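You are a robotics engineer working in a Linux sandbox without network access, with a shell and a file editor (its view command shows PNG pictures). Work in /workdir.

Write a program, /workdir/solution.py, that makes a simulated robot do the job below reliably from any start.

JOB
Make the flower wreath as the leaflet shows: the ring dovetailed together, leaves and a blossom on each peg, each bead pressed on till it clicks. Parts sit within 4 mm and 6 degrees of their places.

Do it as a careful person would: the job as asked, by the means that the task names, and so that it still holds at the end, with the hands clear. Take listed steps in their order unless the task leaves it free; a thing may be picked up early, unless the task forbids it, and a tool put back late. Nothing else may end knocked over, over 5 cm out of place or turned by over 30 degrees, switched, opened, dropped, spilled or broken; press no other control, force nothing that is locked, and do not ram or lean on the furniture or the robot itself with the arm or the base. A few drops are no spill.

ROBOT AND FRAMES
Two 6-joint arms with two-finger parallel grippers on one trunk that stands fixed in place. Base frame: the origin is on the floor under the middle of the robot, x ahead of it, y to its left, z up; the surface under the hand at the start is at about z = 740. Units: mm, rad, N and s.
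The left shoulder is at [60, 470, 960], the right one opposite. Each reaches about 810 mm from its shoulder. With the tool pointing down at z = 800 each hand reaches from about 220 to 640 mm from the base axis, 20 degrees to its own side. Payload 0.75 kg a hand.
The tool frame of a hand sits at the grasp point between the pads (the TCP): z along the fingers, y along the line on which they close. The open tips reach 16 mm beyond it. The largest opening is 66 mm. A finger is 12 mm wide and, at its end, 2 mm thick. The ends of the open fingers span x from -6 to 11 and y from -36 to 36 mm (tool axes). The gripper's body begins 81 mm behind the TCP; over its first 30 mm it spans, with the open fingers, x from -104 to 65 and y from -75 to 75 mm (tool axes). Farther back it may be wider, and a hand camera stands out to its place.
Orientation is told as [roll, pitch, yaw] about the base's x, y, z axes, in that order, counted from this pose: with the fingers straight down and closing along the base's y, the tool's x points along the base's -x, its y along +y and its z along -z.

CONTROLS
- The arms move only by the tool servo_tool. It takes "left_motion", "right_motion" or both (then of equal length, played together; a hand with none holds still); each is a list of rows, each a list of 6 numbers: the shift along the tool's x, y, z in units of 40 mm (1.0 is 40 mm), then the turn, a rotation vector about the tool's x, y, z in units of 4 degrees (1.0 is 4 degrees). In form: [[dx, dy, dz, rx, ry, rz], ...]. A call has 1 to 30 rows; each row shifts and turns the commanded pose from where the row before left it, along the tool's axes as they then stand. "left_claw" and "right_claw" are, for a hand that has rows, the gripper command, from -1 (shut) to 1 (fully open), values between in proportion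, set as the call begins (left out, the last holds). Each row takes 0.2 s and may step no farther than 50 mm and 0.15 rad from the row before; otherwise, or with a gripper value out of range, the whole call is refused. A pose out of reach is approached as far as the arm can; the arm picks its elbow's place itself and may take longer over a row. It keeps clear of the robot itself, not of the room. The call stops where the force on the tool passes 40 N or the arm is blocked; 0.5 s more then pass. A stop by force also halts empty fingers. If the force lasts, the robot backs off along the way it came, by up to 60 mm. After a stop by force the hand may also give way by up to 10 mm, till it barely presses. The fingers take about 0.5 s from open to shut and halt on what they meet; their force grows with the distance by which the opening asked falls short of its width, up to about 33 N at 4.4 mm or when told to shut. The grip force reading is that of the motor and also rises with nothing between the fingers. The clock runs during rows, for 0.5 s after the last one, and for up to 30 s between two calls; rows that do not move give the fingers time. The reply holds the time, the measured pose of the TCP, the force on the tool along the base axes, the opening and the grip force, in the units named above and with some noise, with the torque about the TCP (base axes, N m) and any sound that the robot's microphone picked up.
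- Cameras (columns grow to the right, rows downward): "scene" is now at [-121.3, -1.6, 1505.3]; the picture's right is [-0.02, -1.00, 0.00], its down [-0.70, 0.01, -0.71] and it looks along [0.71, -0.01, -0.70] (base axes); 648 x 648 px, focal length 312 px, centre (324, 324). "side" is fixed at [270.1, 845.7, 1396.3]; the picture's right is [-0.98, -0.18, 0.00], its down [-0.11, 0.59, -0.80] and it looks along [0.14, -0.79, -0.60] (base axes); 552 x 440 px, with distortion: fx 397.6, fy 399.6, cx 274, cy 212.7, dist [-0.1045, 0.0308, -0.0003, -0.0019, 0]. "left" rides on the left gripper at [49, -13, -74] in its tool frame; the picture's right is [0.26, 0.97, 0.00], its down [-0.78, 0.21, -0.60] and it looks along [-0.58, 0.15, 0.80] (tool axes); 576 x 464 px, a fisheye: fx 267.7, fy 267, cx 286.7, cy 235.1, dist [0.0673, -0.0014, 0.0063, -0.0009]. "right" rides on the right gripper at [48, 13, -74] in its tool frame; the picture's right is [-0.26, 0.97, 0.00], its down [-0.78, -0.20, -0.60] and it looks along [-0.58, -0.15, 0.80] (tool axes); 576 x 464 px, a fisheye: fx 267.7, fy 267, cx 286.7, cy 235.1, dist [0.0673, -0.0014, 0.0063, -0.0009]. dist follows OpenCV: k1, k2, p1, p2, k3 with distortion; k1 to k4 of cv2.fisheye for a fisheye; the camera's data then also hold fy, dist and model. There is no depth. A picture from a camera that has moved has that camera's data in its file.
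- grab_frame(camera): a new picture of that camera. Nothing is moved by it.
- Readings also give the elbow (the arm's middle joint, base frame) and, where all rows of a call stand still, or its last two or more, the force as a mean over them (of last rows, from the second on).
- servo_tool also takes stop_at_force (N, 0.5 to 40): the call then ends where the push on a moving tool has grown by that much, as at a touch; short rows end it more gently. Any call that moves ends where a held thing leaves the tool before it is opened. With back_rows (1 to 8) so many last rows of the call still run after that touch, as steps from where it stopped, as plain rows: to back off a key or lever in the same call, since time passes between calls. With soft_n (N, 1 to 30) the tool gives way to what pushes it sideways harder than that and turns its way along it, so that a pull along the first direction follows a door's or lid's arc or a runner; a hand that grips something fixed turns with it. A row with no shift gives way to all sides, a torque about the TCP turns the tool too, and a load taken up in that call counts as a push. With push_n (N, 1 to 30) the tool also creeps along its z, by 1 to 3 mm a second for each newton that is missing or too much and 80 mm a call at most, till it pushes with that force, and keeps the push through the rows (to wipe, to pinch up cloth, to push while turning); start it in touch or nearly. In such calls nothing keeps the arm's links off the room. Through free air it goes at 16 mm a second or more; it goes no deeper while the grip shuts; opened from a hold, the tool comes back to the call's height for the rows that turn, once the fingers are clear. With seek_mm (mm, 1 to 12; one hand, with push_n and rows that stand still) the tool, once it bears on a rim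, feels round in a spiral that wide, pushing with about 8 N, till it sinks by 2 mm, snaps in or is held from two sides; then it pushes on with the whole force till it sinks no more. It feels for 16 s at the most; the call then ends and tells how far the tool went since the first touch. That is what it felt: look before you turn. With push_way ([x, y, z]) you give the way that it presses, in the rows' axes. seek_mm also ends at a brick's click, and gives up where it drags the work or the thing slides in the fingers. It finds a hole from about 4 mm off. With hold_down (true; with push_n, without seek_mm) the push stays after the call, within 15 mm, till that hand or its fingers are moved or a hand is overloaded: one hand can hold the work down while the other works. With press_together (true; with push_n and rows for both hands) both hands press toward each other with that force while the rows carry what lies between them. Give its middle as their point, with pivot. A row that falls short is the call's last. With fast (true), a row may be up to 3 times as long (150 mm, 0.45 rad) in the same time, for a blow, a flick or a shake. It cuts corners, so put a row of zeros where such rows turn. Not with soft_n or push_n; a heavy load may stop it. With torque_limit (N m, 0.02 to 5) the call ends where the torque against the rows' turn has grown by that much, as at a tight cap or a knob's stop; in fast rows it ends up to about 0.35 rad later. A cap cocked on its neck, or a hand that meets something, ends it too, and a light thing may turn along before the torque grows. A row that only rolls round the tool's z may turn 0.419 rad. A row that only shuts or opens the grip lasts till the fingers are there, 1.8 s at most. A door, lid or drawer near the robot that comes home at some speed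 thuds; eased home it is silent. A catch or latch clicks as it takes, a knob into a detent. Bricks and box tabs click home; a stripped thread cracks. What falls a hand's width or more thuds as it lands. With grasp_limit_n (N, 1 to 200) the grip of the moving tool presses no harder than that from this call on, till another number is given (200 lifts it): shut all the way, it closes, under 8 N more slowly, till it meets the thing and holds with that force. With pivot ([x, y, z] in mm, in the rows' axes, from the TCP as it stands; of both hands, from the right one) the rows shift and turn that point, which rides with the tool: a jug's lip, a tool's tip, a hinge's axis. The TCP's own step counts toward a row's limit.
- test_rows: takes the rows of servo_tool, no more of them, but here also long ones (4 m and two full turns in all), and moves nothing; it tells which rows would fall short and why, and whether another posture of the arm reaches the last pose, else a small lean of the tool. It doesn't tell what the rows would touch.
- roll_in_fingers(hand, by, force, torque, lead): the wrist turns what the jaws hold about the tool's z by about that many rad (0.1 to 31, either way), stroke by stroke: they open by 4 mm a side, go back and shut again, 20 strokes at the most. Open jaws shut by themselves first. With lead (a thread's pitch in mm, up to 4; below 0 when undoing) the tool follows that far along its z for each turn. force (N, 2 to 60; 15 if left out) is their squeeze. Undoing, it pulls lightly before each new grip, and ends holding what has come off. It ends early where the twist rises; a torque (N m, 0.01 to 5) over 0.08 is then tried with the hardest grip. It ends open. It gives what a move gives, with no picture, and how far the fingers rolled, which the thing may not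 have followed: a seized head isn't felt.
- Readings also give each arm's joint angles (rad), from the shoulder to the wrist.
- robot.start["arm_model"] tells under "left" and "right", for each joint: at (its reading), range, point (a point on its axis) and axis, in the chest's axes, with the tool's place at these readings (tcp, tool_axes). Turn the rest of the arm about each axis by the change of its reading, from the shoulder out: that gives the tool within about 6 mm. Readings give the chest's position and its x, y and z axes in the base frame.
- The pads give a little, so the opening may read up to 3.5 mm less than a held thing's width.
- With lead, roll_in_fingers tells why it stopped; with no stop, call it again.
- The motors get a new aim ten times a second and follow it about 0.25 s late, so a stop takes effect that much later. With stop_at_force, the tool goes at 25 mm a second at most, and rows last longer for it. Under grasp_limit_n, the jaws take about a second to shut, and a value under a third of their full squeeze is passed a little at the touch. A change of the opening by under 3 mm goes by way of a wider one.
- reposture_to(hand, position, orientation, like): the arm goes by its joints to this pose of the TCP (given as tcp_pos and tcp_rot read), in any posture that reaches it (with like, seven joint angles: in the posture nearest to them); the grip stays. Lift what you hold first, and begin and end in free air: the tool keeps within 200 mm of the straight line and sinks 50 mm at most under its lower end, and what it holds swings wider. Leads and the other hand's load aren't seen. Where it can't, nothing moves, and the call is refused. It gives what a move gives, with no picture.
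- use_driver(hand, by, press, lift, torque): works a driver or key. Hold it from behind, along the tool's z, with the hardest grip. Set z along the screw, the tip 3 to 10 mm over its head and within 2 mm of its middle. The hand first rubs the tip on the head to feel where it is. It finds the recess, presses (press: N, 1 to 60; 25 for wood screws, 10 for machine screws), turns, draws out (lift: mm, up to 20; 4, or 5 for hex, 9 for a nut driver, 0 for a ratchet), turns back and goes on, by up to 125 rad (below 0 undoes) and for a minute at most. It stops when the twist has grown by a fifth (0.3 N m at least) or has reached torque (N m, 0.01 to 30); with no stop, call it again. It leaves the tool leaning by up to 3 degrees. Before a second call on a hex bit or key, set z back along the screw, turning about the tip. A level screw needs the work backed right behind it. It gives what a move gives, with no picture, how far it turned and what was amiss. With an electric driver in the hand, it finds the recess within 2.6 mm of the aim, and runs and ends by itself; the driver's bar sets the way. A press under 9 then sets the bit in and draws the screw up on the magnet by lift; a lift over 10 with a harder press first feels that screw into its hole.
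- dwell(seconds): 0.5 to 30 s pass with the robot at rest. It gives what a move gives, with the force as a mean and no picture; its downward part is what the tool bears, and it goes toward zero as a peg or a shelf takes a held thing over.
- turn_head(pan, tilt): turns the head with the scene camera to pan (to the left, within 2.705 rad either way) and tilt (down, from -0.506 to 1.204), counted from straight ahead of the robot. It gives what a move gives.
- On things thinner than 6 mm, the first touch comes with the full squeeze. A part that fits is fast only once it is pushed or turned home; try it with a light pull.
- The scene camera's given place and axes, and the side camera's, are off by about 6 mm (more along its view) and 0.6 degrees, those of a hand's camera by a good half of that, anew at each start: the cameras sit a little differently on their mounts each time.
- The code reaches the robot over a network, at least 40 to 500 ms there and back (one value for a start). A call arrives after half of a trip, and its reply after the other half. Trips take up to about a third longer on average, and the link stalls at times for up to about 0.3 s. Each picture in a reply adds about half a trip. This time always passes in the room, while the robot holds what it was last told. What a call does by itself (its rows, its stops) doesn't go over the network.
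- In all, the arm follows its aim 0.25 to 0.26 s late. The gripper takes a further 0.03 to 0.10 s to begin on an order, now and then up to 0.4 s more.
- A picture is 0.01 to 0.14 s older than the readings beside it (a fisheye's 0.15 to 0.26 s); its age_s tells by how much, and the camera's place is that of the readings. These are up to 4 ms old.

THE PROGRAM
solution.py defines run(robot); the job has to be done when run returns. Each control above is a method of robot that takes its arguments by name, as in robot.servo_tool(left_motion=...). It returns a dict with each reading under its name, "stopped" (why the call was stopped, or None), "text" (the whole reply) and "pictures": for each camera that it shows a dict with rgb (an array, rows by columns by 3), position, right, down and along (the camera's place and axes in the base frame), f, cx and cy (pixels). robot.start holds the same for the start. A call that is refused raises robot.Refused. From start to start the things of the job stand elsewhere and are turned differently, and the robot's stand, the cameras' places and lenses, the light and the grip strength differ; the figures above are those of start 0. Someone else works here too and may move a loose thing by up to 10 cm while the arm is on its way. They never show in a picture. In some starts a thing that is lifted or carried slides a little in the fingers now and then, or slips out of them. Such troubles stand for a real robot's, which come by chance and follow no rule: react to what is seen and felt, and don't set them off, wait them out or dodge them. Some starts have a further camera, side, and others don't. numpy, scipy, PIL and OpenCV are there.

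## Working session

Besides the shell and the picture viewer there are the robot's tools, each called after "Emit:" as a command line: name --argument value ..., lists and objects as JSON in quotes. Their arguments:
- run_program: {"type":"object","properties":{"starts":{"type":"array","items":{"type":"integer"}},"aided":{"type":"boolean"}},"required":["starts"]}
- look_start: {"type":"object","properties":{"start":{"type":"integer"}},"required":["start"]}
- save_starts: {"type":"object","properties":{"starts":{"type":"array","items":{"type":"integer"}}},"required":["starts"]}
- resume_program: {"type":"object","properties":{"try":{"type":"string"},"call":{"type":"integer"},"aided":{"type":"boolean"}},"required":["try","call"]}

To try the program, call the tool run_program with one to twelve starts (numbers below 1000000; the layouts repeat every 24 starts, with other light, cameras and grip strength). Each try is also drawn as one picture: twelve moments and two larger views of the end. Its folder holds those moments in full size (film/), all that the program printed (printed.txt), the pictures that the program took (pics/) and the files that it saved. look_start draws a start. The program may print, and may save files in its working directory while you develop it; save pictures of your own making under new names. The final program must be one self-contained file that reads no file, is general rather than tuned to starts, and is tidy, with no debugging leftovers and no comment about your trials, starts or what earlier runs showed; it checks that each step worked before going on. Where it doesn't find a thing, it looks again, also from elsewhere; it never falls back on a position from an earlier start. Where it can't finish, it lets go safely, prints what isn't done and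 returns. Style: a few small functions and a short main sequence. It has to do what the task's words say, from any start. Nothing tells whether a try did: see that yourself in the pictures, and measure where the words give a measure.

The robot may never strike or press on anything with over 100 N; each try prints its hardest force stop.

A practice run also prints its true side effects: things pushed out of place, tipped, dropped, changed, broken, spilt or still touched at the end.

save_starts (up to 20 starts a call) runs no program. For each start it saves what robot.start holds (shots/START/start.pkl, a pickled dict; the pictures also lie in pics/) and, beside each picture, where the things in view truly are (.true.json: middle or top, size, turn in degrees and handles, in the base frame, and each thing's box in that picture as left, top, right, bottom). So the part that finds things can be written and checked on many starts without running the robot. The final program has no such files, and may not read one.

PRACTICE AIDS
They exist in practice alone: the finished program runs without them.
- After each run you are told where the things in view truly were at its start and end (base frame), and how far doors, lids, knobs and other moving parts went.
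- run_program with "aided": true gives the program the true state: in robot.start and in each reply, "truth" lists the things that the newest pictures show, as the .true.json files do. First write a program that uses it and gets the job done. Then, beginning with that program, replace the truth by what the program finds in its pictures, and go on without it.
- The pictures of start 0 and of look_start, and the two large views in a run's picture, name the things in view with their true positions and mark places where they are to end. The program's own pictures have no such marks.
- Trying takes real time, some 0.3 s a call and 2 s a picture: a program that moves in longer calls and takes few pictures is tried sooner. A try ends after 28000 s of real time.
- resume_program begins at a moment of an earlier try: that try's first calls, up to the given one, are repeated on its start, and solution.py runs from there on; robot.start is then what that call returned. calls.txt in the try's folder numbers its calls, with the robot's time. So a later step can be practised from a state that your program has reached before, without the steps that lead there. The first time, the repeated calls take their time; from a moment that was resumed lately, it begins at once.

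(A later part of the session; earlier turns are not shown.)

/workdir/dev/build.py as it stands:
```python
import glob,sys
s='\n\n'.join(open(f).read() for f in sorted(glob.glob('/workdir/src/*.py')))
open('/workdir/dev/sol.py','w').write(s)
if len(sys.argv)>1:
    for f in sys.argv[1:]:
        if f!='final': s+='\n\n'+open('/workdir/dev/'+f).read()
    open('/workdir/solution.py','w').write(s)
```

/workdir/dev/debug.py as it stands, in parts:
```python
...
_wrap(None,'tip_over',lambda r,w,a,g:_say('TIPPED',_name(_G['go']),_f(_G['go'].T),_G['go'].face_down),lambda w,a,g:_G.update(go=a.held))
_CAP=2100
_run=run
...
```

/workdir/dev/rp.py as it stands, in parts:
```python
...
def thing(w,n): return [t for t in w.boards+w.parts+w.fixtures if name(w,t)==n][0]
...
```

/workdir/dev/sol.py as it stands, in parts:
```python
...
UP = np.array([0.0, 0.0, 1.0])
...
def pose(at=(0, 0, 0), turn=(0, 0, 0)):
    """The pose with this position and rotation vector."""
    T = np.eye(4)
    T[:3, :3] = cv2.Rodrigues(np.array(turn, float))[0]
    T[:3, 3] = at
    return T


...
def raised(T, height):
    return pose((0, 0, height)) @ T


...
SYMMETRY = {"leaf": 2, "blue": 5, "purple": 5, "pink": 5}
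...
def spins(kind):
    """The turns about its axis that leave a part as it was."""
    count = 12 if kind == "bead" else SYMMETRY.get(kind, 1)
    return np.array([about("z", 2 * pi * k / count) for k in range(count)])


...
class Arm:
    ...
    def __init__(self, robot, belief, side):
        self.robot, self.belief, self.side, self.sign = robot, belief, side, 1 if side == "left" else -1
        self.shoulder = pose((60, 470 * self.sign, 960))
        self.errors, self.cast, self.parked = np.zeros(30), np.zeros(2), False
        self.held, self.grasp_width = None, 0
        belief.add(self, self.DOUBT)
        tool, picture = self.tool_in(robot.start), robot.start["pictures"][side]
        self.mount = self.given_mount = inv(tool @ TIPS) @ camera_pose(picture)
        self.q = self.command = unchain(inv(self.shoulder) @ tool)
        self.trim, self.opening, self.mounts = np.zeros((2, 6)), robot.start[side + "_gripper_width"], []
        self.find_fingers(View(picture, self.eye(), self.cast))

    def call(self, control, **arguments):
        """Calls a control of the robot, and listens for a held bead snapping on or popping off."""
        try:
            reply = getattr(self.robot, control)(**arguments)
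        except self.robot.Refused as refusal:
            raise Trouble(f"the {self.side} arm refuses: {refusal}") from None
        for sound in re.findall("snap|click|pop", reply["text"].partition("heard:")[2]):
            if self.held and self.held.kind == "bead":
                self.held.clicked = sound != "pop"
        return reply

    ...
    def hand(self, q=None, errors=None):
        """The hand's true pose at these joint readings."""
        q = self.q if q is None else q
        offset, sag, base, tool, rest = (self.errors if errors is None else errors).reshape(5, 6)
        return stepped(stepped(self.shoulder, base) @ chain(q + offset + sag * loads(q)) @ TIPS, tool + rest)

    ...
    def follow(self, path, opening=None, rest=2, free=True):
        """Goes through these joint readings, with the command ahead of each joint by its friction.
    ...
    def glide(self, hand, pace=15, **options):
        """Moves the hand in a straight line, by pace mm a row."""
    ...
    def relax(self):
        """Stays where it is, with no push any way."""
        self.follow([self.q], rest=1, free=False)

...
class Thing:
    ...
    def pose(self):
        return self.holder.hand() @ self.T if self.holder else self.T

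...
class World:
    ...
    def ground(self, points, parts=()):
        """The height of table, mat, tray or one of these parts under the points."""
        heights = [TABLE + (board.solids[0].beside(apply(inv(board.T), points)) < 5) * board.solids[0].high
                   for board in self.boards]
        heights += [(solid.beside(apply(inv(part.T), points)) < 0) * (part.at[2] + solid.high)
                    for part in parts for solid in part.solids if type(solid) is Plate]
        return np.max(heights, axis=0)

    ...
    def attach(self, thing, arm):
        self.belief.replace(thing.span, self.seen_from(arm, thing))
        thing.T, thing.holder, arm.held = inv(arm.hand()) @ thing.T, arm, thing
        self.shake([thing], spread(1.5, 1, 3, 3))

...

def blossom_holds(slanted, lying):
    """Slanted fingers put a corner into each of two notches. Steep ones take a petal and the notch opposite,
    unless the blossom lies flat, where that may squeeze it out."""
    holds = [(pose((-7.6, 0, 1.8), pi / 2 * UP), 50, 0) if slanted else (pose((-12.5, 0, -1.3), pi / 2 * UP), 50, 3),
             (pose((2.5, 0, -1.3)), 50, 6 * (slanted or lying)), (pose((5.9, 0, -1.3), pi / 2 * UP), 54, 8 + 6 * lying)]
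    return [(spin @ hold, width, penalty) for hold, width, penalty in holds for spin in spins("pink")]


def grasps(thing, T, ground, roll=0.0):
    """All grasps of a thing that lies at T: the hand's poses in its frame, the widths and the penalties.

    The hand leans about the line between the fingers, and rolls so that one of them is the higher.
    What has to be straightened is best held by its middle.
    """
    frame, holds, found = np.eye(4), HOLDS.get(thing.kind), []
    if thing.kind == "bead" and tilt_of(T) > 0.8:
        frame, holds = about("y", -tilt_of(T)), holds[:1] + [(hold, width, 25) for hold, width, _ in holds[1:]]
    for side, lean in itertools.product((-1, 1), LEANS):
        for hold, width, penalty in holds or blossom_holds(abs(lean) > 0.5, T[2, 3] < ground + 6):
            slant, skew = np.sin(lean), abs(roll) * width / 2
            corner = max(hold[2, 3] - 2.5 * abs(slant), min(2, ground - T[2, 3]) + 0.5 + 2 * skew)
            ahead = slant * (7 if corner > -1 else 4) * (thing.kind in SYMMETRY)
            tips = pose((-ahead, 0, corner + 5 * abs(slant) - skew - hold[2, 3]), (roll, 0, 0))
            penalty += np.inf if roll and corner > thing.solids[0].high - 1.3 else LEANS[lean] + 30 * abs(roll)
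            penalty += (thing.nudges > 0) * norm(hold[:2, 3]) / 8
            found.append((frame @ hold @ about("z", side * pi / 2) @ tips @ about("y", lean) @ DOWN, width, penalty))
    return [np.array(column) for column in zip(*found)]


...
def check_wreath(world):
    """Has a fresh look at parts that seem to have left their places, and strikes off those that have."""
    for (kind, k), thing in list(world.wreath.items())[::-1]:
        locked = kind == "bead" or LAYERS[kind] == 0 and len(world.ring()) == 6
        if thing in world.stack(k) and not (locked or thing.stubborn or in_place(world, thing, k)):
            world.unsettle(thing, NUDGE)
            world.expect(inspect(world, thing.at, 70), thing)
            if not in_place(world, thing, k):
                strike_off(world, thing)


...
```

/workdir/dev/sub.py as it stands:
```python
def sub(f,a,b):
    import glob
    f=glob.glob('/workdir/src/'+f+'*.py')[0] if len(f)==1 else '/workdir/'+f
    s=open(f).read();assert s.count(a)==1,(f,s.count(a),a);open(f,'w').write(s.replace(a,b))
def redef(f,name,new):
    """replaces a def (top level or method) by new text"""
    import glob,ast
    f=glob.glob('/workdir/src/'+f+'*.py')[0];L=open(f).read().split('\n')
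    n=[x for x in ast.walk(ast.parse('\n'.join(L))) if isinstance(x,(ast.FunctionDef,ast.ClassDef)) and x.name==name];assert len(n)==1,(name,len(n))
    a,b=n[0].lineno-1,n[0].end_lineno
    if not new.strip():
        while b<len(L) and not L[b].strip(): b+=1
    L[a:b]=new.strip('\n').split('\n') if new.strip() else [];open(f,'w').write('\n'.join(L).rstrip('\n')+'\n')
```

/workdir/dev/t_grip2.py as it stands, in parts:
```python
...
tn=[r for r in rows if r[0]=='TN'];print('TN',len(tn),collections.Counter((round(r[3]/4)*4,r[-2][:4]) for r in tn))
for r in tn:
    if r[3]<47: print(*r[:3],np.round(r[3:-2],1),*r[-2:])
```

```bash
cd /workdir && cat > dev/e1.py <<'E'
from sub import *
sub('d','''        """Stays where it is, with no push any way."""
        self.follow([self.q], rest=1, free=False)''','''        """Stops bearing down, without lifting."""
        self.glide(raised(self.hand(), -0.6), rest=1, free=False)''')
sub('d',"self.held, self.grasp_width = None, 0","self.held, self.last_held, self.grasp_width = None, None, 0")
sub('d','''            if self.held and self.held.kind == "bead":
                self.held.clicked = sound != "pop"''','''            if self.last_held and self.last_held.kind == "bead":
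                self.last_held.clicked = sound != "pop"''')
sub('d',"listens for a held bead snapping","listens for the bead in hand snapping")
sub('e',"thing.T, thing.holder, arm.held = inv(arm.hand()) @ thing.T, arm, thing","thing.T, thing.holder, arm.held, arm.last_held = inv(arm.hand()) @ thing.T, arm, thing, thing")
sub('e',"if type(solid) is Plate]","if np.ptp(solid.outline) > 20]")
sub('e',"The height of table, mat, tray or one of these parts under the points.","The height of table, mat, tray or a broad face of one of these parts under the points.")
sub('h','locked = kind == "bead" or','locked = thing.clicked or')
E
python3 dev/e1.py && python3 dev/build.py debug.py && python3 dev/t_grip2.py 25; grep -h -A3 -B6 "40 N" runs/025_start36/log.txt | cut -c1-330 | grep -v TEXT
```

```text
n 78       grip lean  x y z  yaw camside over
NN 025_47 1166 [ 36.1  37.  -12.3   0.4   3.    0.1  -1.   16.5] ok [0.23 0.71 0.10|-0.16 -8.28 -0.27]
NN 025_45 1016 [ 36.   36.8 -11.4   0.1   3.1   0.3  -1.   10. ] ok [1.42 -0.29 -0.17|1.26 -10.92 -2.40]
NN 025_36 767 [ 35.8  30.2 -11.1  -0.3   2.5   0.1  -1.   10.1] ok [1.07 -0.21 1.67|-0.59 -18.05 -0.12]
NN 025_36 1033 [ 36.   36.8 -11.   -0.    3.    0.1  -1.   10.6] ok [1.45 -0.04 -1.70|-1.69 -2.16 -0.25]
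NN 025_46 930 [ 25.3  29.9 -11.   -1.    1.5  -0.   -1.   10. ]  the grasp of the purple failed ['build' 
NN 025_38 901 [ 36.3  37.  -10.6  -0.    1.7  -0.1  -1.   10.2] ok [1.57 0.73 -0.57|-2.84 -13.87 3.40]
NN 025_44 844 [ 35.6  29.9 -10.5  -0.7   3.   -0.1  -1.   10. ] ok [1.07 -0.56 -0.14|-1.27 -6.18 1.08]
NN 025_47 941 [ 35.6  29.9 -10.5   0.1   3.2  -0.2  -1.   10.1] ok [1.10 0.36 1.13|0.46 -3.43 0.61]
NN 025_43 999 [ 35.6  29.9 -10.4  -1.    3.   -0.1  -1.   10. ] ok [1.62 -0.93 1.55|-0.03 -13.87 -0.78]
NN 025_39 922 [ 38.4  29.8 -10.3  -0.6   1.2   0.2  -1.   10.1] ok [1.71 -0.43 -0.46|-0.71 0.22 -0.01]
NN 025_46 953 [ 36.   30.1 -10.3  -0.3   2.3   0.2  -1.   10.1] ok [1.25 -0.15 -0.26|-1.24 -2.80 0.57]
NN 025_43 944 [38.8 36.6 -5.6 -0.7  2.6 -0.2  1.  10.2] ok [0.20 -0.40 0.18|-1.24 -0.05 0.95]
NN 025_45 837 [39.1 36.9 -5.5 -0.8  3.  -0.1  1.  10.1] ok [0.72 -0.51 0.35|-0.86 -0.59 1.07]
NN 025_41 829 [34.6 29.7 -5.2 -0.7  3.4  0.1  1.  10.1] slip +1 
NN 025_40 797 [38.4 36.7 -5.2  0.3  3.1  0.1  1.  10.2] ok [0.10 0.04 0.31|0.49 -0.28 -0.21]
NN 025_40 1132 [39.  36.4 -5.   1.2 -0.6 -0.   1.  17. ] ok 
NN 025_36 1075 [-1.  30.  -4.9  0.1  3.3 -0.1  1.  11.9]  the right arm stopped: stopped in row 1 
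NN 025_42 813 [38.  36.7 -4.8  1.6  3.2  0.   1.  10.1] ok [0.40 0.15 0.90|2.75 -0.70 -4.72]
NN 025_36 827 [-1.  29.9 -4.8 -0.6  3.1  0.1  1.  10. ]  the right arm stopped: stopped in row 2 
NN 025_41 1029 [34.5 29.9 -4.8 -0.3  3.5 -0.2  1.  10. ]  the blue is held so that its place is o [-0.73 0.56 0.97|-3.82 -18.21 13.41]
NN 025_43 1161 [37.1 29.8 -4.7 -0.6  3.5  0.1  1.  10. ] ok [-0.79 -0.09 0.46|-1.13 -0.38 2.12]
NN 025_40 1038 [37.7 36.6 -4.5  1.1  1.9 -0.2  1.   3.1] ok [-0.11 0.83 -0.46|-1.02 -0.19 -0.66]
NN 025_36 904 [25.1 30.2 -4.5 -0.6  3.4  0.   1.  10. ]  the grasp of the pink failed ['build',  
NN 025_40 1168 [38.5 37.1 -4.5  1.8  2.7 -0.6  1.   0.4] ok [0.23 1.67 0.15|-0.48 0.05 0.44]
NN 025_37 945 [37.  30.  -4.4  0.1  3.5  0.1  1.  10.1] ok [-2.53 -1.24 0.23|3.10 -1.43 -7.02]
NN 025_42 981 [37.5 29.8 -4.4 -0.3  2.3 -0.1  1.  10. ] ok [0.11 -0.23 0.39|-0.66 0.30 0.32]
NN 025_36 870 [37.8 30.1 -4.2 -0.1  1.9  0.1  1.  -0. ] ok [-0.07 -0.07 0.15|-0.22 0.71 0.11]
NN 025_46 877 [38.2 30.  -4.1  0.   1.   0.2  1.  10.1] ok [0.40 0.03 0.14|-0.46 0.05 0.31]
NN 025_44 968 [37.8 30.  -4.1 -0.1  2.   0.   1.  10. ] ok [-0.56 -0.17 -1.25|-0.72 7.01 0.06]
NN 025_40 956 [37.5 36.8 -4.1  0.3  3.7 -0.1  1.  10. ] slip +10 
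NN 025_44 808 [38.  36.7 -4.  -0.3  2.2  0.   1.  10.1] ok [-0.21 -0.32 0.15|-0.58 0.86 0.19]
NN 025_41 912 [36.9 30.1 -3.9  0.5  3.2 -0.3  1.   8.1] ok [-0.35 0.40 0.54|0.33 -0.00 0.23]
NN 025_37 1145 [35.6 30.1 -3.9 -0.5  3.6  0.   1.  10. ] ok [-2.84 -0.62 -1.38|0.24 3.98 -0.32]
NN 025_36 924 [38.  30.  -3.8 -0.5  3.1 -0.   1.   9.4] slip +9 
NN 025_41 849 [37.6 29.8 -3.8  0.8  2.6 -0.3  1.   9.3] ok [0.36 0.07 0.05|0.01 -0.39 -1.40]
NN 025_36 745 [35.4 30.2 -3.7 -1.1  3.5  0.   1.  10.1] slip +2 
NN 025_40 1003 [37.4 37.  -3.6 -0.   2.3 -0.1  1.  11.8] slip +11 
NN 025_41 1089 [37.6 30.1 -3.4 -1.2  2.2 -0.1  1.   0.2] ok [0.01 -1.57 -0.11|-0.07 1.27 -0.53]
NN 025_36 842 [38.1 30.2 -3.1  1.3  1.1 -0.   1.  10. ] slip +6 
NN 025_47 987 [35.8 30.2 -2.7 -1.   2.2  0.1  1.  10.1] ok [-0.97 -0.87 -0.34|-0.28 -3.87 1.21]
NN 025_40 1070 [37.1 37.1 -2.5  1.   3.2 -0.2  1.  17. ] slip +6 
NN 025_40 1102 [38.8 37.3 -2.4 -0.2  2.5  0.1  1.   2.9] ok [2.13 -0.77 0.40|0.01 0.41 -2.00]
TN 36 Counter({(52, 'ok'): 17, (48, 'ok'): 14, (52, 'slip'): 2, (48, 'slip'): 2, (44, 'ok'): 1})
TN 025_42 856 [45.1 20.8  2.4 -0.5 -0.1  0.1 -1.  10. ] ok [-1.89 2.63 -1.83|2.87 -3.90 -7.66]
 806 STEP purple 2
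 806 PICK call 468 pu0 right cost 2.1 w50 (386.0 -442.4 760.0 y19.2 t0.0) lean 30 at [ 3.3 -2.4  3. ] to (496.0 17.9 757.0 y-62.2 t0.0)
 819  look#104 r bl1 pu0 tr1 0.1s
 821  look#105 r bl1 pi0 pu0 tr1 0.1s
 824  line_up n 2 off 0.93 0.6 [0. 0.]
 826  sink n 1 off 0.85 0.1
 827 STOPPED stopped in row 2 (right hand): the force on the tool passed its limit at 40 N (the readings are from after the stop); the commanded pose is now the measured one
 827 TROUBLE the right arm stopped: stopped in row 2 (right hand): the force on the tool passed its limit at 40 N (the read ['advance', 'handle', 'grasp', 'grip', 'send']
 831 PICK call 481 pu1 right cost 2.3 w50 (541.5 -365.0 760.0 y45.2 t0.0) lean 30 at [-1.3 -3.9  3. ] to (495.9 17.9 757.0 y9.8 t0.0)
 835  look#106 r bl1 pi0 pu1 tr1 0.1s
 837  look#107 r bl1 pi0 pu1 tr1 0.1s
--
1061 STEP blue 5
1061 PICK call 618 bl1 right cost 1.0 w50 (329.5 -358.6 762.0 y56.9 t19.7) lean 34 at [ 3.3 -2.4  3. ] to (304.7 -12.4 757.0 y-27.1 t0.0)
1067  look#133 r bl1 tr1 0.1s
1069  look#134 r bl1 tr1 0.1s
1072  line_up n 1 off 0.83 2.4 [0. 0.]
1074  sink n 1 off 0.63 0.2
1075 STOPPED stopped in row 1 (right hand): the force on the tool passed its limit at 40 N (the readings are from after the stop); the commanded pose is now the measured one
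1075 TROUBLE the right arm stopped: stopped in row 1 (right hand): the force on the tool passed its limit at 40 N (the read ['advance', 'handle', 'grasp', 'grip', 'send']
1079 PICK call 629 bl1 right cost -0.1 w50 (329.5 -358.8 761.9 y57.0 t19.1) lean 29 at [ 0.  -2.6 -0.8] to (304.7 -12.6 757.0 y-99.1 t0.0)
1082   unsettle bl1 10
1082  look#135 r bl1 tr1 0.1s
```

```bash
cd /workdir && sed -i 's/^for r in tn:/for lo,hi in((0,25),(25,33),(33,50)): print(lo,sum(lo<=abs(r[4])<hi for r in tn if r[-3]>8),sum(lo<=abs(r[4])<hi and r[3]<47 for r in tn if r[-3]>8),sum(lo<=abs(r[4])<hi and r[-2][:4]=="slip" for r in tn if r[-3]>8))\nfor r in tn:/' dev/t_grip2.py && python3 dev/t_grip2.py 20 21 24 25 | grep -v "^NN"
```

```text
n 240       grip lean  x y z  yaw camside over
TN 178 Counter({(48, 'ok'): 85, (52, 'ok'): 65, (48, 'slip'): 12, (52, 'slip'): 4, (44, 'ok'): 3, (36, 'ok'): 3, (0, ' the'): 3, (48, ' the'): 1, (36, ' the'): 1, (40, ' the'): 1})
0 127 2 10
25 12 0 1
33 31 2 5
TN 020_1 952 [45.2 10.8  1.9  0.2  1.6  0.   1.   0.2] ok [-2.20 -3.66 0.85|0.40 -6.31 8.02]
TN 020_4 1222 [35.  20.9  1.9 -1.2  2.2 -0.1 -1.  -0. ] ok [1.82 -1.86 -2.04|-0.78 1.12 -15.61]
TN 020_8 836 [35.3 36.8  2.1  2.1  2.5  0.4  1.   0.3] ok [1.92 2.86 -1.47|-0.43 0.28 17.87]
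TN 021_12 1127 [45.1 21.   2.9 -2.3  1.3  0.1 -1.   0.2] ok [3.00 -3.14 -1.97|-1.14 -0.40 -17.18]
TN 021_14 1034 [-1.  21.   1.7 -1.2 -0.1 -0.1 -1.   9.9]  the right arm stopped: stopped in row 1 
TN 021_16 1012 [ 0.  37.   1.8  2.4  1.8 -0.   1.  -0.1]  the grasp of the purple failed ['build' 
TN 021_19 856 [-1.  30.1  2.8  3.7  2.6 -0.   1.   0.3]  the left arm stopped: stopped in row 1  
TN 021_19 870 [36.  29.9  3.   1.4  2.2 -0.1  1.   0.4] ok [2.77 3.74 -0.95|-0.56 -0.43 18.18]
TN 024_13 1172 [37.6 37.3  3.9  3.9  1.8 -0.   1.  14.3]  the purple does not show where it was [ [4.34 6.72 -1.15|0.35 1.45 16.73]
TN 024_16 789 [ 38.5 -42.    1.8   2.    0.9   0.1  -1.   10.1]  the blue is held so that its place is o [2.69 5.76 -1.26|-1.05 5.10 14.40]
TN 025_42 856 [45.1 20.8  2.4 -0.5 -0.1  0.1 -1.  10. ] ok [-1.89 2.63 -1.83|2.87 -3.90 -7.66]
```

```bash
cd /workdir && cat > dev/e1.py <<'E'
from sub import *
redef('f','blossom_holds','''
def blossom_holds(lean, lying):
    """On its stand a blossom is best held by a petal and the notch opposite.

    Lying flat it may be squeezed out that way, so fingers that lean toward its middle take it by two notches.
    """
    at, penalty = ((-7.6, 0, 0), 2 * (lean < 0)) if abs(lean) > 0.5 else ((-12.5, 0, -1.3), 3)
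    holds = [(pose((2.5, 0, lean ** 2 - 1.3)), 50, 6 * lying), (pose(at, pi / 2 * UP), 50, penalty + 5 * (not lying)),
             (pose((5.9, 0, -1.3), pi / 2 * UP), 54, 8 + 6 * lying)]
    return [(spin @ hold, width, penalty) for hold, width, penalty in holds for spin in spins("pink")]
''')
sub('f',"blossom_holds(abs(lean) > 0.5, ","blossom_holds(side * lean, ")
sub('f',"ahead = slant * (7 if corner > -1 else 4) * (thing.kind in SYMMETRY)","ahead = slant * (7 if corner > -1.6 else 5) * (thing.kind in SYMMETRY)")
E
python3 dev/e1.py && python3 dev/build.py debug.py && cat dev/twist.py | head -30; python3 dev/twist.py 25 | tail -40
```

```text
"""twist.py RUN: jumps in the twist of seated felt, with the step in which they came"""
from rp import *
for d in sorted(sum([glob.glob('/workdir/runs/%03d_start*'%int(r)) for r in sys.argv[1:]],[])):
    run=d.split('/')[-1].replace('start','');log=load(run);last={};step={};out=[]
    for l in open(d+'/log.txt'):
        a=l.split()
        if len(a)>2 and a[1]=='STEP': cur=a[2][:2]+a[3]
        if len(a)>2 and a[1]=='PICK': cur=cur[:3]+'/'+a[a.index('lean')+1]
        if len(a)>2 and a[1].startswith('look#'): step[int(a[1][5:])]=locals().get('cur')
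    for s in log['snaps']:
        w=restore(s['post'])
        for (kind,k),t in w.wreath.items():
            if kind in SYMMETRY and name(w,t) in s['seen'] and k in w.ring():
                p=2*pi/SYMMETRY[kind];y=np.degrees((yaw_of(inv(seat_of(w.ring(),kind,k))@t.T)+p/2)%p-p/2)
                if abs(y-last.get((kind,k),0))>2.2: out.append('%s%d %.1f>%.1f #%d %s;'%(kind[:2],k,last.get((kind,k),np.nan),y,s['pic'],step[s['pic']]))
                last[kind,k]=y
    print(run,*out)
025_36
025_37
025_38 le1 nan>-2.6 #72 le2/21;
025_39 le4 -0.4>1.8 #108 pi3/-0;
025_40
025_41
025_42
025_43
025_44
025_45
025_46
025_47
```

```bash
cd /workdir && sed -i 's/^_MAXT=8/_MAXT=14/; s/^_CAP=2100/_CAP=2300/' dev/debug.py && python3 dev/build.py debug.py && python3 dev/fake.py 0 | tail -3; tail -2 log.txt; grep -c TROUBLE log.txt
```

```text
1228 FINAL bl1 0.0 3.3 0; pu2 0.0 3.1 0; pi3 0.0 2.9 0; pu4 0.0 2.8 0; bl5 0.0 2.5 0;
1228 END calls 819 pics 183 cpu 38
0
```

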